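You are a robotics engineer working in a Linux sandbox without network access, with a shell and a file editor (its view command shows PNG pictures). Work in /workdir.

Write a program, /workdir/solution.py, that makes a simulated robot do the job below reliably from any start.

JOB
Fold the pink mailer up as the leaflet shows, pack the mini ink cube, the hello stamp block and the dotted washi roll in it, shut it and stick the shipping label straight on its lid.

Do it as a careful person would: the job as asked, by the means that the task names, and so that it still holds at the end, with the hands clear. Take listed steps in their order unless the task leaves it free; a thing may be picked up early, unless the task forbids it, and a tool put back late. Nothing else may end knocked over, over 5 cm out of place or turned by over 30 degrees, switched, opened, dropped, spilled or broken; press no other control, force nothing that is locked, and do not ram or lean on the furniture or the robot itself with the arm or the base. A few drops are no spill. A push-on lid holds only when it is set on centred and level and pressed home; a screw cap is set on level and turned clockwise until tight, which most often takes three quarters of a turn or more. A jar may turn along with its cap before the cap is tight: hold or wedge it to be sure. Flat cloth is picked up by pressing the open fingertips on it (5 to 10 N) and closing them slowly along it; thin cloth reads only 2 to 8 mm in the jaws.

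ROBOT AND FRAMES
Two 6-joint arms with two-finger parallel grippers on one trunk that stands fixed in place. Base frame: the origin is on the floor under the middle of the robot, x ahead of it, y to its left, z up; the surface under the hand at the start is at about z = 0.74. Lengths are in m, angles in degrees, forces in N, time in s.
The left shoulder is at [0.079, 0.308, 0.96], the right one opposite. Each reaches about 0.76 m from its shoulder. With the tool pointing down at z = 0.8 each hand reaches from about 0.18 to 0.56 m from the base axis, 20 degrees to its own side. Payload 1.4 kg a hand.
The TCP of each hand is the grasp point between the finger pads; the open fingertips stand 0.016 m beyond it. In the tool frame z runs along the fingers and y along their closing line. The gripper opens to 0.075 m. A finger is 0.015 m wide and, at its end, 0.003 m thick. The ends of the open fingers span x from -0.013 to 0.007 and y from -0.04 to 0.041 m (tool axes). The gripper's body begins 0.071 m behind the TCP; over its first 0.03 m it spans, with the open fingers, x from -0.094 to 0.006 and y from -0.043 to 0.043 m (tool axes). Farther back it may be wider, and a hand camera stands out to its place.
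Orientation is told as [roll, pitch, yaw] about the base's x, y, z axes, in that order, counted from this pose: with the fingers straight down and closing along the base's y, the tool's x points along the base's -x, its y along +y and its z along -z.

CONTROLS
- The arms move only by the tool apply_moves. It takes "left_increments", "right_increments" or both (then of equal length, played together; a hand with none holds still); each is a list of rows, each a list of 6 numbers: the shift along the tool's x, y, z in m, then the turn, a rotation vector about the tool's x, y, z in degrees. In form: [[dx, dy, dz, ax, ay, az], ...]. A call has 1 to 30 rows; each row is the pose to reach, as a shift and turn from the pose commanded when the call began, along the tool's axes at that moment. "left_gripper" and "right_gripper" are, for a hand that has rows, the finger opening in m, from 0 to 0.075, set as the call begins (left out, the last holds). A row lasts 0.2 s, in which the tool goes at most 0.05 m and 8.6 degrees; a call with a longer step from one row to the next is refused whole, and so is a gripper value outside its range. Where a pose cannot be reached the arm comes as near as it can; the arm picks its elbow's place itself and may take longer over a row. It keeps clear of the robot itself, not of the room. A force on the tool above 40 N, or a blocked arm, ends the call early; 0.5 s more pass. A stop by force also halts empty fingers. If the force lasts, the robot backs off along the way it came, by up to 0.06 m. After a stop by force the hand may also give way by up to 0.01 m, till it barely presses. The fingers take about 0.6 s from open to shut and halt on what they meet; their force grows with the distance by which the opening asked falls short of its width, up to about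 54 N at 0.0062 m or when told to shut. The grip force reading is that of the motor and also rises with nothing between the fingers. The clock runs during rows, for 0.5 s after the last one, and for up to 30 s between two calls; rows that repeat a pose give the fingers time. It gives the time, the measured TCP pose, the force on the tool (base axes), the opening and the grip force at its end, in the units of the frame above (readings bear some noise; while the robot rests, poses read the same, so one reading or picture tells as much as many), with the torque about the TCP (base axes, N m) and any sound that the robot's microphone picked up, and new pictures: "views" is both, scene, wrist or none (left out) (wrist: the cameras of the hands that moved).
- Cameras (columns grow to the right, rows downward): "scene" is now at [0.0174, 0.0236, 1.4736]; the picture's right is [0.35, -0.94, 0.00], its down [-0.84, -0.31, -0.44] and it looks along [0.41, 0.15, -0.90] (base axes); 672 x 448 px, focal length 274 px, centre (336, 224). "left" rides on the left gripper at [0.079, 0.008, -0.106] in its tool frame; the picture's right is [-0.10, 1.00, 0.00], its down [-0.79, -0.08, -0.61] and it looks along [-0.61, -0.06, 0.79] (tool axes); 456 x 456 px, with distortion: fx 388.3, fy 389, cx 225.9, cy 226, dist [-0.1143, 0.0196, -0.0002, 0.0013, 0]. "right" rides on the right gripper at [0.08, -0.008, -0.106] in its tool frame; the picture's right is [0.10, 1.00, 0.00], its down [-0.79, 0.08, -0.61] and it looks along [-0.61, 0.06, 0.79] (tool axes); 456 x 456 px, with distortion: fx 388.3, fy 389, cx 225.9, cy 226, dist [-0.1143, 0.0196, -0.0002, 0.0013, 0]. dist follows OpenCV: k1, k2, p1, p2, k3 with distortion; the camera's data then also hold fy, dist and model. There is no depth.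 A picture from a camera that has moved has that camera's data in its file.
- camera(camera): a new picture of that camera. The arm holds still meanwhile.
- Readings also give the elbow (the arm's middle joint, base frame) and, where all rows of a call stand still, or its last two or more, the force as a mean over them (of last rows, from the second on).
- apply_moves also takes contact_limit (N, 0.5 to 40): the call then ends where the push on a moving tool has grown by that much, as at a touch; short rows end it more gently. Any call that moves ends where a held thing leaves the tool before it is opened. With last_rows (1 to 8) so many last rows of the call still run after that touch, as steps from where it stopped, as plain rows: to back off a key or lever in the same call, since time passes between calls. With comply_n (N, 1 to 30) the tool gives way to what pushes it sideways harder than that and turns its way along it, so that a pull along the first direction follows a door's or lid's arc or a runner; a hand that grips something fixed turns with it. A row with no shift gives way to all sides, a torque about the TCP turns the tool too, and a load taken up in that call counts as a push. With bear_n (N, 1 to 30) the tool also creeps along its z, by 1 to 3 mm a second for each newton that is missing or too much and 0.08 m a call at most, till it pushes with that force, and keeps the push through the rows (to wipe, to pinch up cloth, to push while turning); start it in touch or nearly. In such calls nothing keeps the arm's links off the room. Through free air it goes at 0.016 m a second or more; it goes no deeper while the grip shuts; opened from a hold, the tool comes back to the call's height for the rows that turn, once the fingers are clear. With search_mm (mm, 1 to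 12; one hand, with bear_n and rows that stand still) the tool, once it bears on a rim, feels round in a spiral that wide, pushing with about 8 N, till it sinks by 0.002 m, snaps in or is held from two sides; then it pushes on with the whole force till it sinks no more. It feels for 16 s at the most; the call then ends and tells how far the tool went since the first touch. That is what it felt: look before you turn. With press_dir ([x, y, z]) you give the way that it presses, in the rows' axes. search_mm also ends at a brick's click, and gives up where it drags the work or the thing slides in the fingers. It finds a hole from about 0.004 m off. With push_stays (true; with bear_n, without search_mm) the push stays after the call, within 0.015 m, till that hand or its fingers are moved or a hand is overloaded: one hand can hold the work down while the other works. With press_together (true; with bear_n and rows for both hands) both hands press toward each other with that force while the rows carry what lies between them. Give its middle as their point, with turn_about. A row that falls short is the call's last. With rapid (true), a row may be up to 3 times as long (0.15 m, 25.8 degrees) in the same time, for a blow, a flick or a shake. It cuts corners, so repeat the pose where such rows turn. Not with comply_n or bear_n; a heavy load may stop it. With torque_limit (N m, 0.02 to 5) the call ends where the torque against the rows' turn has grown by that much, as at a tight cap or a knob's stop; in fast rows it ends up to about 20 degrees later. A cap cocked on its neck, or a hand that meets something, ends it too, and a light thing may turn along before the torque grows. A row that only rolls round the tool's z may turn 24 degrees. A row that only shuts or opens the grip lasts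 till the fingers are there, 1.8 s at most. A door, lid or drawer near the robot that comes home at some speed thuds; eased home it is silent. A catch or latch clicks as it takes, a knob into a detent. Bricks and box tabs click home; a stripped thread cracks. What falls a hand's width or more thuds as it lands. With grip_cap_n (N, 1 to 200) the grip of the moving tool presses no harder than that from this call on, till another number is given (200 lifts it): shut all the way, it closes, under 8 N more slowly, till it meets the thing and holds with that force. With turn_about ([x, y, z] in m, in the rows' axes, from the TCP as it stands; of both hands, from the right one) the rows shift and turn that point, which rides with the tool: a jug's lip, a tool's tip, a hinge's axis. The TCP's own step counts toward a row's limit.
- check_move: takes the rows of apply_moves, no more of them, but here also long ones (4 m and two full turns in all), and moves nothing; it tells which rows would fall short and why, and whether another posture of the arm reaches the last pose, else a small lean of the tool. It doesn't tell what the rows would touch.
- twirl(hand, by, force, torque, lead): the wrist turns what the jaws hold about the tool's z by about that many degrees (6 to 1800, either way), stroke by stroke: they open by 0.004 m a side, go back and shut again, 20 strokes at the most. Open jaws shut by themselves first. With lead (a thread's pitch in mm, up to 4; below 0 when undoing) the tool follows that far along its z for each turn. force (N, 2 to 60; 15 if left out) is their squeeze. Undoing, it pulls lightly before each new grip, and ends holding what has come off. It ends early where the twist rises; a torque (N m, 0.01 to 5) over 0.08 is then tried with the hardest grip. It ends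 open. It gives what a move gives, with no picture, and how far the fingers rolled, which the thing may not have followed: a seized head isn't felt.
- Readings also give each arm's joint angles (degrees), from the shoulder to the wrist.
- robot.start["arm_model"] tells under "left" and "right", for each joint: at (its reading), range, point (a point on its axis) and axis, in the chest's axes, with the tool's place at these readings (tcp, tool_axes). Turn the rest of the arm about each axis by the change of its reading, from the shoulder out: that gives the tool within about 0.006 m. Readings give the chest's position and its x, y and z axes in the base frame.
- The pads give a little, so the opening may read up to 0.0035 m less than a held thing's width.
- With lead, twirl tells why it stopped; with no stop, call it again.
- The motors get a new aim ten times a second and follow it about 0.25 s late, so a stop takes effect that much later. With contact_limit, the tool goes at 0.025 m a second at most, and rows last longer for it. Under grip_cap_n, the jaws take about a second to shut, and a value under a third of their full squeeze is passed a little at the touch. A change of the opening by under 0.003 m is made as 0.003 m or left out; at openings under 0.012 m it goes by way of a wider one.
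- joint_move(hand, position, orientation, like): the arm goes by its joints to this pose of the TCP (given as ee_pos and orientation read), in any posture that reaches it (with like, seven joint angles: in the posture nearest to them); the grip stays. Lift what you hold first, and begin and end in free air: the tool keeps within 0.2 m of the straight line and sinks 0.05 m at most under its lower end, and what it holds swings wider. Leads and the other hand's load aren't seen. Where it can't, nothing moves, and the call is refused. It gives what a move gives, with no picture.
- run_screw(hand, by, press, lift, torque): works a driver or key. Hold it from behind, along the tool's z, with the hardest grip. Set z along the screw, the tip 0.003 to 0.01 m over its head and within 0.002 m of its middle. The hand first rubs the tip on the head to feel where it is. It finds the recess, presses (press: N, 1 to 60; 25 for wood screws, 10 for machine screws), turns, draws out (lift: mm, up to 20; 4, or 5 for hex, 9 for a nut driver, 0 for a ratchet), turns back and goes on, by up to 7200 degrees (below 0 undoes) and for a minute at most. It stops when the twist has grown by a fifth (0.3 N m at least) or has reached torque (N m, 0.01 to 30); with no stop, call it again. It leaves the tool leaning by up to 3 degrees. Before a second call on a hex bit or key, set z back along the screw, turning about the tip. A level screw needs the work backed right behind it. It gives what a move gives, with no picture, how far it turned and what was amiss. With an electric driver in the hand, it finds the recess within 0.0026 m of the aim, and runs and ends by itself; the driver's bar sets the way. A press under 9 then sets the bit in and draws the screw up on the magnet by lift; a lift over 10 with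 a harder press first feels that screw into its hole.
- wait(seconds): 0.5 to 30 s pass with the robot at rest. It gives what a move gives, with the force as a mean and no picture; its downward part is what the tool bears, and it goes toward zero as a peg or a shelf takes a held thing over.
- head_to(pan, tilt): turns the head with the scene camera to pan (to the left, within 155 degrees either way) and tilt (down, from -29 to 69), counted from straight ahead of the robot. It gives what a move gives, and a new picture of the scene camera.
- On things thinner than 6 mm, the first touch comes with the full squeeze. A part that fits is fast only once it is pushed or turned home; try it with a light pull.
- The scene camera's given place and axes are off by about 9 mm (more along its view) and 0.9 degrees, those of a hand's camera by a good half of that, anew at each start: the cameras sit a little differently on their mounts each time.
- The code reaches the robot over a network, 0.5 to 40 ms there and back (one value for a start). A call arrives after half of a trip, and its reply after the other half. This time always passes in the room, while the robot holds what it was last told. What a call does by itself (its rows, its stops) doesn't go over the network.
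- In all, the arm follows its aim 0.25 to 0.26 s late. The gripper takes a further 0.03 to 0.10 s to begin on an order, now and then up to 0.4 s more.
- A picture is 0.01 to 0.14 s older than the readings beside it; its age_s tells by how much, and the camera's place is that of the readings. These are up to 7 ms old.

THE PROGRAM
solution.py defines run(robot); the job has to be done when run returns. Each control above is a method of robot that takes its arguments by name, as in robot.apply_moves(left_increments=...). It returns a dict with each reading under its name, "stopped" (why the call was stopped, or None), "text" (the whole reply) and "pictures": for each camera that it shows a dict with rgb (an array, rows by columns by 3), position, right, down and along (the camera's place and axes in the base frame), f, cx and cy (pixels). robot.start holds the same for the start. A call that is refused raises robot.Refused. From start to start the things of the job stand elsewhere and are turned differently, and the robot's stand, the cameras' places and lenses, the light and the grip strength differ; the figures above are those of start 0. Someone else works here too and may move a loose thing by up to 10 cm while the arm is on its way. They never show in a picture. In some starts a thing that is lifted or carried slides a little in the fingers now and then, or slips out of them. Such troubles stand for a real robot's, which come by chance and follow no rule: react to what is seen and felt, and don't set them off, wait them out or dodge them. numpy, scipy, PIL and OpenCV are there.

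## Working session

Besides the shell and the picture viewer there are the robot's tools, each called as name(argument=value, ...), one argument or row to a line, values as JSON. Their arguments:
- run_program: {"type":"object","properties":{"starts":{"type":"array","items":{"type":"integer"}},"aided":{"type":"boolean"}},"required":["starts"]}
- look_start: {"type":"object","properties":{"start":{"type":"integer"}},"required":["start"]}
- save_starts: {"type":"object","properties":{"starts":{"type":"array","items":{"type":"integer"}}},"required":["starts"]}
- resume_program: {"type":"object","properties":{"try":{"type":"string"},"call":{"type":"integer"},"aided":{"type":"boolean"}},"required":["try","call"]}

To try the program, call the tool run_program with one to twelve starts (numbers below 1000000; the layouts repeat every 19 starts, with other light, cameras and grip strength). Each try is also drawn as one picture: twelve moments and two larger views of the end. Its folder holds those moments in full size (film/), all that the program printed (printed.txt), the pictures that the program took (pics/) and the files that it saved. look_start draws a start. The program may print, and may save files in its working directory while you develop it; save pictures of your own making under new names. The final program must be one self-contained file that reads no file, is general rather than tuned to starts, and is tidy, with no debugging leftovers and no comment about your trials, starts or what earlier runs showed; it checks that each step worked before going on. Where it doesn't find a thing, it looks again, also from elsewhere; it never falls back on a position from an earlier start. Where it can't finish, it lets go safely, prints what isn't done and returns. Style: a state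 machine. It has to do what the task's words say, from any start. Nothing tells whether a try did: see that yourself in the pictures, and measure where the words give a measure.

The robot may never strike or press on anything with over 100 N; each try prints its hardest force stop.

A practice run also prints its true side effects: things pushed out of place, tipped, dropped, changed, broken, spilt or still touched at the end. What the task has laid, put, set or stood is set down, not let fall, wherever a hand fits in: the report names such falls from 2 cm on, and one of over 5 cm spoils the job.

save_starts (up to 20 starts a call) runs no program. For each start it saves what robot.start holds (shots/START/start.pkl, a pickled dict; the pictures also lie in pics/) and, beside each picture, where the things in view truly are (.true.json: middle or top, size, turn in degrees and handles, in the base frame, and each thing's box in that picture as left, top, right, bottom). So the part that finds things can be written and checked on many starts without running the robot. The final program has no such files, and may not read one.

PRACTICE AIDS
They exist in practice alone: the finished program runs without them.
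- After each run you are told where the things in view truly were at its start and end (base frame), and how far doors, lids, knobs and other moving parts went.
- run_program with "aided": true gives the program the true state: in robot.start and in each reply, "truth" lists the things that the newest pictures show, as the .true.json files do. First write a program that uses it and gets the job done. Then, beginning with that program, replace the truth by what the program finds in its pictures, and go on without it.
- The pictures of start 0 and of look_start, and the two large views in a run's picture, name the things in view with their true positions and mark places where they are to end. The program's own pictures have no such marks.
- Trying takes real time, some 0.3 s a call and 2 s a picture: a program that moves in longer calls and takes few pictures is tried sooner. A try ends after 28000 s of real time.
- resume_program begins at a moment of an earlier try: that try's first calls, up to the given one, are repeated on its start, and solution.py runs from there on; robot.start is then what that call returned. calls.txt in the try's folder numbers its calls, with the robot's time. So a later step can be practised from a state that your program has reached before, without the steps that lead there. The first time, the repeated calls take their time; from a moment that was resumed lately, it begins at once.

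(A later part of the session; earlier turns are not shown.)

```bash
cd /workdir && sed -n 296,390p src/60_job.py
```

```text
    require(room.sees(item, room.body.view(hand)), f"the {item.name} is not where it was put")


# ---------------------------------------------------------------------------------------------
# The label. It is pinched by the end that overhangs its feeder and then stands out flat from the fingers.

LABEL_FREE = 58.0
LABEL_PLACE = vec(0, -20, 56)  # its middle on the shut lid


def label_grip(point, camera_side, heading, pitch=50, gap=0):
    """Fingers pointing ahead and down, one above the other, the camera to the left (1) or right (-1)."""
    z, x = vec(*polar(heading), 0), camera_side * vec(*polar(heading + 90), 0)
    return frame(point, turn(pitch * EY) @ np.array([x, cross(z, x), z]).T) @ frame((0, -camera_side * gap / 2, 0))


def laying(style, slope, up=0, back=0, gap=0):
    """The hand's pose when the label's far end is on the lid and the rest slopes up to the fingers."""
    way = vec(*(LABEL_FREE * (1 - cos(slope)) - back) * polar(style[1]), LABEL_FREE * sin(slope) + up)
    return label_grip(LABEL_PLACE - 20 * EX + way, *style, gap=gap)


def at_feeder(label, style, ahead, up):
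    return label.pose @ label_grip(vec(*ahead * polar(style[1]), label.height + up) - 21 * EX, *style)


def labelling_hand(room):
    return "left" if room.label.pose[1, 3] > room.tracker.box[1, 3] else "right"


def label_style(room, box):
    """A camera side and a heading with which the label can be both taken and laid, or None."""
    hand = labelling_hand(room)
    far_across = SIDE[hand] * box[1, 3] < -60  # the wrist then has to keep away from the other shoulder
    for heading, side in itertools.product((0, -10, 10, -20) if far_across else (10, 0, 20, 30, -10, -20), (1, -1)):
        style = side * SIDE[hand], heading * side * SIDE[hand]
        poses = [at_feeder(room.label, style, -19, 20), at_feeder(room.label, style, -11, 4),
                 box @ laying(style, 53, 25), box @ laying(style, 10, 4, 20)]
        if room.allows(hand, poses, 10, room.fixed, 6):
            return style
    return None


# ---------------------------------------------------------------------------------------------
# The state machine. Each state does one step, checks it and names the next state.

BEARINGS = (  # of a hand's camera: its side of the hand, the hand's lean, which way it leans, the camera's distance
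    (180, -15, 180, 260), (100, 0, 0, 225), (60, 25, 130, 215), (150, 25, 110, 225),
    (200, 30, 90, 215), (235, 5, 90, 205), (170, -5, 180, 195), (90, 22, 90, 235))


class Job:
    TRIES, VISITS = 4, 16  # how often a state may fail in a row, and how often it may be entered
    PARTS = {"pack": "folding the mailer up", "wing": "packing it", "take_label": "shutting it",
             "done": "sticking the label on"}  # each is complete once that state is reached

    def __init__(self, robot):
        self.robot, self.tracker = robot, Tracker()
        self.body = Body(robot, self.tracker)
        self.room = Room(self.body)
        self.hands = {name: Hand(name, self.room) for name in HANDS}
        self.worker, self.helper = self.hands.values()
        self.state, self.failures, self.history = "survey", 0, []
        self.style = None

    @property
    def mishaps(self):
        return Trouble, ValueError, self.robot.Refused

    def swap_roles(self):
        self.worker, self.helper = self.helper, self.worker

    def angle(self, crease):
        return self.tracker.angles[crease]

    def measure(self, **bent):
        """Looks at the creases just worked; those that exist twice are meant on the worker's side."""
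        names = [name.replace("_", " ") for name in bent]
        self.room.look(bent={name if name in CREASES else f"{self.worker.name} {name}": angle
                             for name, angle in zip(names, bent.values())})

    def park(self):
        for hand in self.hands.values():
            hand.park()

    # -- getting ready

    def survey(self):
        room, tracker = self.room, self.tracker
        self.body.note(self.robot.head_to(pan=(0, -25, 25)[self.failures % 3], tilt=64))
        room.find_mat()
        self.body.swing(room.parked)
        view = room.find_mat()
        tracker.find_box(view, plan_of(room.mat), 240, 180)
        tracker.loosen(30, 3)
```

```bash
cd /workdir && cat src/58_strokes.py
```

```text
# ---------------------------------------------------------------------------------------------
# Holding the mailer still

def hold_floor(hand):
    press_on(hand, "floor", [stance((0, 42, CARD), 90, (35, 90), at=(6, 0, 0))], 56, 24)


def hold_floor_middle(hand):
    press_on(hand, "floor's middle", [stance((0, 18, CARD), 90, (40, 90), at=(6, 0, 0))], 56, 24)


def hold_side_wall(hand):
    press_on(hand, "side wall", [stance((-10, 110, CARD), side, (36, side), at=(6, 0, 0)) for side in (100, 90, 110)], 40, 26)


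def hold_side_flap(hand):
    press_on(hand, "side flap", [stance((-12, 172, CARD), side, (38, side), at=(6, 0, 0)) for side in range(105, 131, 5)], 30, 18)


def hold_wall_top(hand):
    press_on(hand, "wall top", [stance((10, 79, 56.5), 190, (31, 90))], 0, 17, inward=0.15)


def hold_label(hand):
    spot = (LABEL_PLACE + 26 * EX) * (1, SIDE[hand.name], 1)
    poses = [stance(spot, camera_side, (lean, towards), at=(6, 0, 0))
             for camera_side, lean, towards in lattice((90, 112, 135), (15, 28, 40, 47), (90, 72, 58, 45))]
    press_on(hand, "label", poses, 0, 11)


def press_on(hand, part, poses, gap, force, inward=0.0):
    if hand.holds != part:
        pose = hand.roomiest(poses, gap, force)
        hand.approach(shifted(pose, 22 * EZ), gap)
        hand.go(shifted(pose, 8 * EZ), speed=40)
        hand.settle()
        hand.holds = part
        for push in (2, force):
            hand.go(pose, speed=20, push=-push * vec(0, inward, 1))
        require(norm(hand.miss() / (24, 24, 11)) < 1, f"the fingers do not stay on the {part}")


def on_front_wall(z):
    return stance((-HALF_DEPTH, 45, z), 90, (42, 90), at=(6, 0, 0))


def hold_front_wall(hand):
    if hand.holds != "pinch":
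        hand.approach(on_front_wall(80), 34)
        hand.go(on_front_wall(33))
        hand.settle()
        pinch_wall(hand)


def slide_tray(hand, goal):
    """Takes the tray along by the wall that is held."""
    hand.go(hand.here())
    hand.body.move(hand.name, goal @ inverse(hand.tracker.box) @ hand.body.goal(hand.name), speed=30)
    hand.tracker.put_box(*plan_of(goal), 10, 8)
    hand.let_go()
    hand.room.look([hand.name])


def pinch_wall(hand):
    hand.holds = "pinch"
    hand.pinch(30)
    require(0.5 < hand.gap() < 9, "the front wall is not in the fingers")
    hand.go(hand.here(), push=-14 * EZ)


# ---------------------------------------------------------------------------------------------
# Folding. A crease keeps a good half of its greatest bend, so most are bent well past their place.
# Card that lies flat is first raised by friction, with a fingertip pressed against its edge.

def polar(angle):
    return vec(cos(angle), sin(angle))


def pry_lid(hand, force):
    """Raises the lid and the back wall a little by the tuck flap's side edge."""
    def pose(angle, out=0, up=0):
        ahead, height = (160 if angle else 163) * polar(angle)
        return stance((HALF_DEPTH + ahead, 67.4 + out, height + up), 180, (max(25, angle), 180), (6, 90), at=(6, 30, 0))

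    def push(angle, inward, onward):
        return -onward * sin(angle), -inward, onward * cos(angle)

    hand.approach(pose(0, 8, 20), 60)
    hand.go(pose(0, 7, 1), speed=40)
    hand.go(pose(0, 3), speed=20, push=push(0, 1, -2.5))
    hand.go(pose(0), push=push(0, force, -2.5))
    up, down = range(4, 49, 4), range(44, 19, -4)
    hand.go(*map(pose, up), push=[push(angle, force, 1) for angle in up])
    require(hand.miss()[1] > -17, "the lid has slipped off the finger")
    hand.dwell(1.5)
    hand.go(*map(pose, down), pose(20, 10), push=[push(angle, force * (angle - 20) / 28, 0) for angle in down])
    hand.go(pose(20, 20, 40))


def behind_lid(angle, radius=168, off=0):
    lean, depth, towards, y = between(angle, (8, 56, 9, 117, 52), (22, 56, 9, 130, 38), (35, 56, 8, 128, 38),
                                      (60, 55, 5, 102, 38), (85, 54, 1, 88, 38), (125, 40, 0, 86, 40))
    return stance(on("lid", (HALF_DEPTH + radius, y, -depth - off), back=angle), 180, (lean, towards), at=(6, 0, 0))


def lift_lid(hand, top):
    """Slips the shut fingers under the raised tuck flap and swings the back wall up to an angle.
    Returns the angle from which they did."""
    start = max(8.0, hand.tracker.angles["back"] - 8)
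    hand.approach(shifted(behind_lid(start), vec(0, 84 - behind_lid(start)[1, 3], 6)))
    hand.go(shifted(hand.here(), vec(0, -10, -6)), behind_lid(start))
    angles = np.linspace(start, top, 12)
    hand.stroke(map(behind_lid, angles), [(-0.7 * sin(angle), -0.8, 0.7 * cos(angle)) for angle in angles], 70)
    return start


def swing_lid(hand, top):
    """Bends the back wall to an angle and lets it spring back."""
    start = lift_lid(hand, top)
    hand.go(*map(behind_lid, np.linspace(top, max(start, top / 3), 6)), speed=90)
    hand.by(0, 50, 10)


def bend_back_wall_over(hand, top, force):
    def near_crease(angle):
        return behind_lid(angle, 44, max(0, 140 - angle) / 2)

    lift_lid(hand, 135)
    hand.go(near_crease(135))
    hand.stroke(map(near_crease, (135, 142, top, top)), [(-2.2, 0, 0), (-3.3, 0, -2), *[force * vec(-0.5, 0, -0.65)] * 2], 20)
    hand.dwell(8)
    hand.go(*map(near_crease, range(140, 109, -10)))
    hand.by(16, 0, 0)
    hand.by(0, 110, 0)


def bend_far(hand, pose, push, start, end, way_in):
    """Leads a small panel from one angle to another, harder where it lags, holds it there and lets it spring back."""
    hand.approach(shifted(pose(start - 20), way_in))
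    hand.go(shifted(pose(start - 20), 18 * EY), pose(start - 20))
    angles, extra = np.linspace(start - 10, end, int((end - start) / 10) + 2), np.zeros(3)
    for stage in np.array_split(angles, len(angles) // 4 + 1):
        for part in (stage, stage[-1:], stage[-1:]):
            hand.go(*map(pose, part), push=[push(angle) + extra for angle in part])
            if norm(hand.miss()) < 7.5:
                break
            extra -= np.clip(hand.miss() / 10, -1, 1)
        extra /= 2
    followed = norm(hand.miss()) < 14
    hand.dwell(8)
    hand.go(*map(pose, range(140, 9, -10)), shifted(pose(0), way_in), speed=80)
    require(followed, "the card did not follow the finger")


def tuck_back_ear(hand, end):
    back = hand.tracker.angles["back"]

    def pose(ear):
        lean, towards, height, sag = between(
            ear, (0, 42, 83, 10, 0), (22, 48, 84, 10, 0), (45, 50, 85, 12, 0), (68, 55, 90, 17, 0), (85, 60, 102, 22, 0),
            (92, 54, 135, 27, 0), (105, 45, 155, 27, 0), (130, 45, 164, 26, 6), (160, 45, 173, 25, 8))
        point = on("left back ear", (HALF_DEPTH + height, EAR_HINGE + 38, -6), back=back - sag, left_back_ear=ear)
        return stance(point, 170, (lean, towards))

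    bend_far(hand, pose, lambda ear: (*(-1.2 * polar(ear)), 0), hand.angle("back ear") - 12, end, (0, 35, 30))


def tuck_front_ear(hand, end):
    def pose(ear):
        camera_side, lean, towards, height = between(
            ear, (-20, 98, 36, 108, 12), (60, 106, 42, 110, 12), (85, 108, 43, 104, 14), (120, 94, 46, 90, 16),
            (160, 88, 50, 76, 20))
        point = (-HALF_DEPTH - height, EAR_HINGE + 38, -3 - 4 * abs(sin(ear)))
        return stance(on("left front ear", point, front=89, left_front_ear=ear), camera_side, (lean, towards))

    bend_far(hand, pose, lambda ear: (*(1.2 * polar(-ear)), 0), hand.angle("front ear") - 2, end, (0, 25, 40))


def fold_wing(hand):
    """The finger keeps well inside the wing's edge while it points along the wing, and later pushes a little outwards
    so as not to slide towards the crease."""
    start = hand.angle("wing")

    def pose(wing):
        lean, towards, radius = between(wing, (0, 52, 82, 36), (25, 54, 83, 33), (50, 56, 84, 33), (90, 58, 105, 38),
                                        (120, 58, 135, 37), (160, 58, 165, 37))
        sway = min(0.6 * max(wing - start, 0), np.interp(wing, (20, 50, 90, 160), (12, 10, 0, -5.5)))  # the lid gives way
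        point = on("left wing", (LID_HINGE + 48, WING_HINGE + radius, -6), back=90, lid=sway, left_wing=wing)
        return stance(point, 170, (lean, towards))

    def push(wing):
        force, behind = between(wing, (0, 0, 0), (15, 2.8, 0), (45, 3, 0), (80, 3, 15), (110, 2.2, 0))
        return *(-force * polar(wing - behind)), 0

    bend_far(hand, pose, push, start - 5, 160, (-5, 32, 20))


def at_flat_ear(angle, radius=47, up=0, tilt=-2):
    return stance((-72, EAR_HINGE + radius * cos(angle), radius * sin(angle) + up), 180, (tilt, 90), at=(0, -1.8, 0))


def pry_front_ear(hand, force):
    hand.approach(at_flat_ear(0, 56, 30))
    hand.go(at_flat_ear(0, 55, 10))
    hand.go(at_flat_ear(0, 54, 1), speed=40)
    hand.go(at_flat_ear(0, 50), speed=20, push=(0, -1, -2.5))
    hand.go(at_flat_ear(0), push=(0, -force, -2.5))
    angles = range(10, 71, 10)
    pushes = [(0, *(0.5 * polar(a + 90) - np.interp(a, (30, 70), (force, 2)) * polar(a))) for a in angles]
    hand.stroke(map(at_flat_ear, angles), pushes, 42)
    hand.go(at_flat_ear(60, 60), at_flat_ear(30, 62))


def stand_front_ear(hand):
    hand.go(*(at_flat_ear(*spot, tilt=15) for spot in ((5, 52), (5, 42), (25, 34))),
            *(at_flat_ear(angle, 32, tilt=10) for angle in range(45, 151, 15)), push=(0, -0.5, 0))
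    hand.dwell(8)
    hand.go(*(at_flat_ear(angle, 32, tilt=10) for angle in range(135, 59, -15)))
    hand.by(0, 5, 35)


def lift_front_wall(hand):
    """Bends the front wall up, using its standing ear as a handle."""
    def pose(front, up=0):
        point = on("left front ear", (-82, 120, CARD / 2), front=front, left_front_ear=90)
        return stance(point + up * EZ, 180, (front / 4, 0), at=(0, 0, -6))

    start = hand.tracker.angles["front"]
    hand.approach(pose(start, 30), 34)
    hand.go(pose(start))
    hand.settle()
    hand.holds = "pinch"
    for force in (4, 3, 5, 2, 4):  # the ear has to swivel between the pads, and a light grip comes out unevenly
        if hand.gap() < 10:
            hand.body.grip(hand.name, 16)
        hand.pinch(force)
        if 4.5 < hand.body.reply[hand.name + "_grasp_force"] < 11:
            break
    angles = np.linspace(start + 3, 92, 18)
    hand.stroke(map(pose, angles), [5 * vec(sin(angle + 42), 0, cos(angle + 42)) for angle in angles], 30)
    hand.dwell(3)
    hand.stroke(map(pose, (82, 72, 62)), np.zeros((3, 3)), 40)
    hand.let_go()


def raise_front_wall(hand):
    """Pushes the half raised front wall upright with one finger and takes hold of it."""
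    def pose(front):
        x, y, z = on("front", (-104.3, 45, 0), front=front)
        return stance((x, y, max(z - 20, 6)), 90, (42, 90), at=(6, -28, 0))

    angles = np.linspace(hand.tracker.angles["front"], 90, 8)
    hand.approach(shifted(pose(angles[0]), vec(-9, 0, 45)), 56)
    hand.go(shifted(pose(angles[0]), vec(-9, 0, 0)))
    hand.stroke(map(pose, angles), [(3, 0, 2 * cos(angle)) for angle in angles], 40)
    hand.go(shifted(on_front_wall(22), vec(16, 0, 9)), gap=32, push=(2, 0, 0), speed=25)
    hand.go(shifted(on_front_wall(22), vec(4, 0, 8)), gap=10, speed=25)
    hand.go(on_front_wall(22), speed=30)
    pinch_wall(hand)


def on_side_flap(outer, top, inner, reach):
    """y and z of a point on the back of the side flap's last panel."""
    return (vec(HALF_WIDTH, CARD / 2) + WALL * polar(outer) + (INNER_HINGE - TOP_HINGE) * polar(outer + top)
            + reach * polar(outer + top + inner) + 1.8 * polar(outer + top + inner - 90))


def at_side_flap(spot, tilt=-2, gap=0):
    """The fingertip that is nearer the middle at (y, z)."""
    lean = np.interp(spot[0], (120, 165), (22, 0))
    return stance((-28, *spot), 180, (lean, 180), (tilt, 90), at=(6, -gap / 2 - 1, 0))


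def curl_side_flap(hand, force):
    """Raises the side flap's end, after easing its creases out of the way they lay."""
    def seat(push):
        hand.go(at_side_flap((202, 4)), at_side_flap((200, 1)), speed=50)
        hand.go(at_side_flap((196, 0.5)), speed=20, push=(0, -1, -2.5))
        hand.go(at_side_flap((195, 0.5)), push=(0, -push, -2.5))

    def pose(angle, radius=57):
        return at_side_flap(vec(138, 0.3) + radius * polar(angle))

    hand.approach(at_side_flap((204, 40)))
    hand.go(at_side_flap((204, 10)))
    seat(force - 1)
    hand.go(pose(13), speed=20, push=(0, 1 - force, 0))
    hand.go(*[pose(13, 58)] * 5, pose(13, 64), push=[(0, -push, 0) for push in (2, 1.3, 0.8, 0.4, 0, 0)])
    seat(force)
    angles = range(5, 76, 5)
    pushes = [(0, *(0.5 * polar(min(a, 42) + 90) - np.interp(a, (30, 60, 75), (force + 1, 4, 2.5)) * polar(min(a, 42))))
              for a in angles]
    hand.stroke(map(pose, angles), pushes)
    hand.go(at_side_flap((175, 45)), at_side_flap((202, 40)))


def raise_side_wall(hand):
    """Stands the outer wall up and brings the rest of the flap over its top."""
    hand.travel(at_side_flap((202, 40)))
    hand.go(at_side_flap((200, 12), 6))
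    for gap, stages in ((0, ((0, 30, 5), (0, 38, 8), (3, 42, 10), (10, 48, 11), (20, 50, 11), (30, 50, 11), (40, 52, 11))),
                        (16, ((50, 54, 12),)), (33, ((60, 58, 12),)), (50, ((68, 62, 13),)), (62, ((72, 67, 13), (75, 70, 13)))):
        poses, pushes = [], []
        for outer, top, inner in stages:
            tilt, slope = np.interp(outer, (0, 10, 40, 75), (6, 10, 10, 32)), outer + top + inner
            tip, edge = on_side_flap(outer, top, inner, 31), on_side_flap(outer, top, inner, 52)
            poses.append(at_side_flap(tip if slope > 101 - tilt else edge - 21 * polar(101 - tilt), tilt, gap))
            lever = (tip if slope > 91 else edge) - (HALF_WIDTH, CARD / 2)
            pushes.append((0, *force_for(lever, lever - WALL * polar(outer), (80, 65))))
        hand.stroke(poses, pushes, 45, gap=gap)


def force_for(first_lever, second_lever, moments):
    """The force in a plane that has given moments about two creases."""
    return np.linalg.solve([(-lever[1], lever[0]) for lever in (first_lever, second_lever)], moments)


def roll_side_wall(hand):
    """The outer finger stands the outer wall right up, and only then the inner one leads the rest down over the ears."""
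    hand.body.clicked = False
    for top, inner, gap, reach, tilt, *push in (
            (68, 12, 45, 32, 28, -1.5, -0.5), (76, 16, 44, 31, 20, -0.7, -2), (80, 35, 39, 31, 10, 0, -3),
            (85, 52, 34, 33, 1, 0.5, -3), (90, 62, 30, 36, -2, 0.5, -2), (90, 70, 25, 37, -3, 0.5, -1),
            (90, 84, 15, 37, 0, 0.5, 1.5)):
        pose, lag = at_side_flap(on_side_flap(89, top, inner, reach), tilt, gap), 3 + inner / 18
        for _ in range(3):
            hand.go(pose, push=(0, *push), gap=gap, grip_cap_n=35)
            if hand.miss()[2] < lag:
                break
            hand.go(pose, push=(0, push[0] + 2.5, push[1]))  # frees the outer pad, which clings to the wall
        require((hand.miss()[1:] < (12, lag + 7)).all(), "the inner wall does not go down")


def click_side_wall(hand):
    """Squeezes the doubled wall, which brings its tab over the slot, and cants the fingers, which drags it down."""
    def pose(tilt, depth):
        gap = 9 + depth * abs(sin(tilt))
        return at_side_flap((75, 55 - depth * cos(tilt) + gap * sin(tilt)), tilt, gap)

    hand.holds = "pinch"
    for depth, force in ((36, 9), (39, 14), (42, 5)):
        if not hand.body.clicked:
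            for _ in range(3):
                hand.go(pose(1, depth), gap=16, push=(0, 1, 2))
                hand.pinch(35)
                if hand.gap() < 10.5:
                    break
            hand.go(*(pose(tilt, depth) for tilt in range(0, -12, -1)), push=(0, 0.5, -6), gap=0, grip_cap_n=force)
    hand.let_go()
    hand.by(0, 0, 20)


def press_side_wall(hand):
    press_on(hand, "wall top", [stance((-5, 82, 57), 90, (7, 90), at=(6, 0, 0))], 24, 22)
    hand.let_go()


def fold_tuck_flap(hand):
    def pose(flap, out=0):
        bent = folded(np.eye(4), {"back": 90, "lid": -flap / 5.5, "flap": flap})["flap"]
        upright = folded(np.eye(4), {"back": 90})["flap"]
        return bent @ inverse(upright) @ stance((HALF_DEPTH, 46 + out, 168), 90, (50, 90), at=(6, 0, 0))

    start = max(0.0, hand.tracker.angles["flap"])
    hand.approach(pose(start, 55), 40)
    hand.go(pose(start))
    hand.settle()
    hand.holds = "pinch"
    hand.pinch(25)
    hand.go(*map(pose, np.linspace(start, 83, 17)))
    hand.dwell(6)
    hand.go(*map(pose, range(80, 44, -5)))
    hand.go(hand.here(), gap=36)
    hand.holds = None
    hand.go(pose(45, 55))
    hand.body.arms[hand.name].in_step = False


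def over_lid(point, lean, finger):
    return stance(point, 90, (28, 90), (lean, 180), at=(6, finger, 0))


def on_lid(lid):
    return over_lid(on("lid", (LID_HINGE + 67, 0, 0), back=90, lid=lid), 15, 26)


def open_lid(hand):
    """Swings a half shut lid back by its tuck flap."""
    def pose(lid):
        return stance(on("flap", (FLAP_HINGE + 16, 42, 24), back=90, lid=lid, flap=45), 180, (56, 95), at=(6, 0, 0))

    angles = np.linspace(hand.tracker.angles["lid"] + 3, -22, 10)
    hand.approach(shifted(pose(angles[0]), 55 * EY))
    hand.go(*map(pose, angles), pose(0), pose(25))
    hand.by(0, 55, 0)


def steer_lid(hand, softness):
    """Brings the lid down with the fingers apart: one tip bends the flap in behind the front wall, then the other
    bears on the lid. At first the lid gives way to the push on the flap, the more the softer its crease has become."""
    hinge, start = on("back", (LID_HINGE, 0, CARD / 2), back=90), hand.tracker.angles["lid"]

    def stage(lid, gap, flap, reach, *moments):
        point, crease = (on("flap", (FLAP_HINGE + x, 0, 0), back=90, lid=lid, flap=flap) for x in (reach, 0))
        return (over_lid(point, np.interp(lid, (20, 60), (22, 38)), -gap / 2),
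                np.insert(force_for((point - hinge)[::2], (point - crease)[::2], moments), 1, 0))

    poses, pushes = zip(*(stage(start + softness * give, 44, *rest) for give, *rest in (
        (0, 46, 35, 0, 0), (7, 55, 36, 50, 24), (11, 65, 36, 80, 45), (12, 78, 35, 90, 70), (12, 92, 34, 90, 100))))
    hand.approach(shifted(poses[0], vec(0, 90, 25)), 44)
    hand.go(shifted(poses[0], vec(4, 0, 14)))
    hand.settle()
    hand.stroke(poses, pushes, 35)
    extra = np.zeros(2)
    for lid, gap, *rest in ((15, 44, 104, 33, 110, 105), (26, 40, 110, 32, 140, 100), (37, 36, 113, 32, 170, 100),
                            (47, 36, 114, 32, 180, 100), (56, 36, 114, 31, 190, 100), (63, 36, 114, 31, 190, 100),
                            (73, 36, 109, 31, 200, 95)):
        pose, push = stage(max(lid, start + 12 * softness), gap, *rest)
        goal = (place(pose, (6, -gap / 2, 0)) - hinge) * (1, 0, 1)
        ways = np.array([unit(goal), cross(EY, unit(goal))])
        for _ in range(4):
            hand.stroke([pose, pose], [push - extra @ ways] * 2, 35, gap=gap, grip_cap_n=5)
            tip = goal + hand.miss() * (1, 0, 1)
            lags = vec(norm(tip) - norm(goal), ways[1] @ tip / 2)
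            extra = np.clip(extra + 0.25 * lags, -0.5, (2.5, 1.5))
            if lags.max() < 2.5:
                break
        require(lags.max() < 6, "the lid does not come down with its flap bent in")
    hand.go(on_lid(76) @ frame((0, 8, 0)), push=-3 * EZ)


def press_lid(hand):
    hand.go(on_lid(76), gap=52, push=-3 * EZ)
    hand.stroke(map(on_lid, (83, 90, 90)), -np.outer((4, 4, 7), EZ), 25)
    require(hand.miss()[2] < 14, "the lid does not go down")
    hand.stroke([on_lid(90)] * 2, -np.outer((10, 14), EZ))
    hand.dwell(5)
    hand.go(hand.here())
    hand.by(0, 0, 40)
```

```bash
cd /workdir && cp -r src old/src_114 && dev/py - <<'E'
import sys; sys.path.insert(0,'dev')
from ed import *
sub('''                if "back" not in tracker.locked:
                    tracker.find_angle(views, "back")
''','''                if "back" not in tracker.locked and tracker.angles["back"] > 45:
                    tracker.find_angle(views, "back")
''')
sub('''                return "raise_lid" if self.angle("back") < 22 else "stand_ear"
''','''                return "stand_ear" if "raise_lid" in self.history else "raise_lid"
''')
sub('''(4.5, 6, 5, 7)[self.failures])
            self.measure(front_ear''','''(5, 6, 4.5, 7)[self.failures])
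            self.measure(front_ear''')
sub('''        else:
            self.helper.back_off()

    def give_up''','''        else:
            self.helper.back_off()
        if self.state in ("raise_lid", "stand_back"):
            self.worker.stand_by()
            self.measure(back=self.angle("back"))

    def give_up''')
E
dev/py dev/build.py dev && cat dev/harness.py
```

```text
# ================= practice harness (not part of the final program) =================
import pickle, base64, zlib, time, traceback, copy, sys
np.set_printoptions(precision=1, suppress=True, linewidth=200)
SHORT={'front wall':'front','back wall':'back','lid':'lid','tuck flap':'flap'}
for _s in HANDS: SHORT.update({_s+' outer wall':_s+' outer',_s+' wall top':_s+' top',_s+' inner wall':_s+' inner',_s+' front ear':_s+' front ear',_s+' back ear':_s+' back ear',_s+' lid wing':_s+' wing'})
def abbr(n): return n if ' ' not in n else ''.join(w[0] for w in n.split())
LOGF=[]
def log(*a):
    if not LOGF: LOGF.append(open('log.txt','w'))
    print(*a,file=LOGF[0],flush=True)
def plain(o):
    if isinstance(o,dict): return {k:plain(v) for k,v in o.items()}
    if isinstance(o,(list,tuple)): return type(o)(plain(v) for v in o)
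    if type(o).__name__ in globals() and hasattr(o,'__dict__'): return {'__cls__':type(o).__name__,**{k:plain(v) for k,v in o.__dict__.items() if k not in('robot','edges','reply','views') and not(k=='tracker' and isinstance(o,Body))}}
    return o
def unplain(o):
    if isinstance(o,dict):
        d={k:unplain(v) for k,v in o.items() if k!='__cls__'}
        if '__cls__' not in o: return d
        x=object.__new__(globals()[o['__cls__']]); x.__dict__.update(d); return x
    if isinstance(o,(list,tuple)): return type(o)(unplain(v) for v in o)
    return o
class Spy:
    def __init__(s,robot,n=0): s._r=robot; s.n=n; s.start=robot.start; s.Refused=robot.Refused; s.truth=robot.start.get('truth'); s.t=0
    def __getattr__(s,name):
        def call(**kw):
            s.n+=1; o=getattr(s._r,name)(**kw); s.truth=o.get('truth'); s.t=o.get('time',s.t)
            odd={k:v for k,v in o.items() if not any(w in k for w in('left_','right_','joints allow','chest','head pan','text','time','pictures','truth','taken','so far')) and v}
            if odd: log('  call',s.n,name,str(odd.get('stopped') or odd)[:200],*([o[h+'_wrist_force'] for h in HANDS] if o.get('stopped') else []))
            return o
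        return call
G={}
def truth_now():
    T={t['name']:t for t in G['spy'].truth or []}
    S={SHORT[n[12:]]:t for n,t in T.items() if n[12:] in SHORT}; A={n:t['now'] for n,t in S.items()}; m=T.get('pink mailer')
    if m and not m['tilt']:
        Bi=inverse(frame(vec(*m['centre'])*1e3,turn((m['yaw']+90)*EZ)))
        for n,t in S.items():
            par=PANELS[n].parent
            if par not in A and par!='floor' and PANELS[par].parent=='floor':
                p=place(Bi,vec(*t['pivot'])*1e3)-PANELS[par].pivot*(1,1,0); A[par]=round(atan2(p[2],p@unit(PANELS[par].pivot*(1,1,0))))
    return T,A
def overlay(tr,view,edges=None):
    im=view.rgb[...,::-1].copy(); k=1
    if view.name=='scene':
        k=3; c=view.project(tr.box[:3,3]+[30,0,20]).astype(int); o=np.clip(c-76,0,[672-152,448-152]); im=cv2.resize(im[o[1]:o[1]+152,o[0]:o[0]+152],None,fx=3,fy=3,interpolation=cv2.INTER_CUBIC)
    else: o=np.zeros(2)
    f=lambda p:tuple(np.round(((p-o+.5)*k-.5)*8).astype(int).clip(-30000,30000).tolist())
    poses=tr.panels(); eye=view.pose[:3,3]; hid=tr.robot_mask(view)
    for n,P in poses.items():
        pts=place(P,np.c_[RIMS[n][:,:2],np.full(len(RIMS[n]),CARD/2)]); px=view.project(pts); ok=view.inside(px)&(first_hit(poses,eye,pts,n)>.99)&(sample(hid,px,0)==0)
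        for p in px[ok]: cv2.circle(im,f(p),5,(255,60,0),-1,cv2.LINE_AA,3)
    if edges is not None:
        for p,m in zip(edges.target,edges.miss): cv2.circle(im,f(p),6,(0,255,255) if abs(m)<1.5 else (0,0,255),-1,cv2.LINE_AA,3)
    return im if view.name=='scene' else im[::-1,::-1].copy()
_update=Tracker.update
def spy_update(self,views,*a,**k):
    pre=copy.deepcopy(plain(self)); r=_update(self,views,*a,**k)
    if 'spy' not in G: return r
    n=G['spy'].n; T,A=truth_now(); sd=np.sqrt(np.diag(self.cover))
    pickle.dump(dict(tr=pre,post=plain(self),views=plain(views),a=a,k=k,truth=G['spy'].truth),open(f'u{n:04d}.pkl','wb'))
    for e in self.edges: cv2.imwrite(f'o{n:04d}{e.view.name[0]}.jpg',overlay(self,e.view,e),[1,88])
    m=T.get('pink mailer')
    log(f'[{n}] look',''.join(v.name[0] for v in views),'box',self.state[BOX_AT+np.array([0,1,5])],tb(m),'agr %.2f '%self.agreement()+'/'.join(str(len(e.miss)) for e in self.edges),
        ' '.join(f"{abbr(c)}={v:.0f}"+(f"~{s:.0f}" if s>1.5 else '')+(f"({A[c]:.0f})" if c in A else '') for (c,v),s in zip(self.angles.items(),sd[CREASE_AT:]) if abs(v)>.5 or abs(A.get(c,0))>.5))
    return r
Tracker.update=spy_update
def dump_job(job):
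    r=job.room
    return dict(tr=plain(job.tracker),arms=plain(job.body.arms),mat=r.mat,poses=[t.pose for t in(r.label,*r.items)],holds={n:h.holds for n,h in job.hands.items()},worker=job.worker.name,
        load=r.load and (r.load[0],r.items.index(r.load[1])),rest={k:v for k,v in job.__dict__.items() if isinstance(v,(str,int,float,tuple,list,set,np.ndarray,type(None)))})
def load_job(job,d):
    r=job.room; job.tracker.__dict__.update(unplain(d['tr']).__dict__); job.body.arms=unplain(d['arms']); r.mat=d['mat']
    for t,p in zip((r.label,*r.items),d['poses']): t.pose=p
    for n,h in job.hands.items(): h.holds=d['holds'][n]
    job.worker,job.helper=job.hands[d['worker']],job.hands[OTHER[d['worker']]]; r.load=d['load'] and (d['load'][0],r.items[d['load'][1]]); job.__dict__.update(d['rest'])
    if r.mat is not None: r.furnish()
def checkpoint(job,name):
    n=G['spy'].n; pickle.dump((n,dump_job(job)),open(f'c{n:04d}.pkl','wb')); log(f'== {n} {name} t={G["spy"].t}')
def restore(robot):
    if RESUME is None: G['spy']=Spy(robot); G['job']=Job(G['spy']); return G['job']
    n,d=pickle.loads(zlib.decompress(base64.b85decode(RESUME))); G['spy']=Spy(robot,n)
    if 'left_ee_pos' not in robot.start: G['spy'].start=G['spy'].wait(seconds=.5)
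    G['job']=job=Job(G['spy']); load_job(job,d); return job
def where(skip=('go','move','follow','swing','by','stroke','play','send','spy_send','where','step','run','main','grip','st','spy_update','<genexpr>','<lambda>')):
    f=sys._getframe(); out=[]
    while f:
        if f.f_globals is globals() and f.f_code.co_name not in skip: out.append(f.f_code.co_name)
        f=f.f_back
    return '/'.join(out[:2][::-1])
LAST={}
def st(job,tag='',hands=HANDS,every=False):
    b=job.body; B=inverse(job.tracker.box); T,A=truth_now(); m=T.get('pink mailer')
    now={abbr(c):f'{A[c]:.0f}' for c in CREASES if c in A}; now['']=tb(m)
    for k,n in THINGS.items():
        if n in T: now[k]='%.0f,%.0f,%.0f,%.0f'%(*to_world(T[n]['centre']),wrap(T[n]['yaw']))+(f' t{T[n]["tilt"]}' if T[n]['tilt'] else '')
    ch={k:v for k,v in now.items() if v and (every or LAST.get(k,'0')!=v) and v!='-0'}; LAST.update(now)
    log(re.sub(r'(?<=[\[ ]) +|\.(?=[ \]])','',f'[{G["spy"].n}] {tag} '+' '.join(f"{h[0]}{(B@b.pose(h))[:3,3].round()} e{B[:3,:3]@(b.pose(h)-b.goal(h))[:3,3]} F{(B[:3,:3]@b.force(h)).round()} g{b.gap(h):.1f}/{b.reply[h+'_grasp_force']:.0f}" for h in hands)+(' W%.0f/%.0f'%tuple(norm(np.array(b.reply[h+'_wrist_force'])) for h in HANDS))),' '.join(f'{k}:{v}' for k,v in ch.items()))
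THINGS={'teal':'mini ink cube','tan':'hello stamp block','purple':'dotted washi roll','white':'shipping label'}
_send=Body.send
def spy_send(self,commands,*a,**k):
    hands=list(commands)
    try: return _send(self,commands,*a,**k)
    finally:
        if 'spy' in G:
            st(G['job'],where(),hands)
            for h in hands: a_=self.arms[h]; pickle.dump((G['spy'].n,where(),h,plain(a_),read_joints(self.reply,h),self.reply[h+'_wrist_force']),open('moves.pkl','ab'))
Body.send=spy_send
_find=Thing.find
def spy_find(self,view,*a,**k):
    pre=dict(self.__dict__); ok=_find(self,view,*a,**k)
    if 'spy' in G:
        n=G['spy'].n; t=truth_now()[0].get(THINGS[self.tint]); pickle.dump(dict(view=plain(view),a=a,thing=self.tint,self=pre),open(f'f{n:04d}{self.tint}.pkl','wb'))
        log(f'[{n}] find {self.tint} {view.name[0]}',plan_of(self.pose) if ok else 'NOT FOUND',t and (to_world(t['centre']),t['yaw'],t['tilt']))
    return ok
Thing.find=spy_find
def ang(n): return truth_now()[1].get(n,np.nan)
def tb(m): return '' if not m else 'T%.0f,%.0f,%.0f'%(m['centre'][0]*1e3,m['centre'][1]*1e3,wrap(m['yaw']+90))+(' z%.0f t%s'%(m['centre'][2]*1e3-750,m['tilt']) if m['tilt'] or m['centre'][2]>.7505 else '')
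def main(robot):
    job=restore(robot); bad=0
    while job.state and job.state not in UNTIL and bad<MAXFAIL:
        checkpoint(job,f'{job.state} {job.worker.name} f{job.failures}'); job.step(); bad+=job.failures>0
    checkpoint(job,f'END {job.state}'); job.body.view('scene'); st(job,'end',[],True)
_print=print
def print(*a,**k):
    if 'spy' in G and not k: log('!!',*a)
    _print(*a,**k)
def run(robot):
    try: main(robot)
    except Exception as e: log('!!',traceback.format_exc()[-700:])
```

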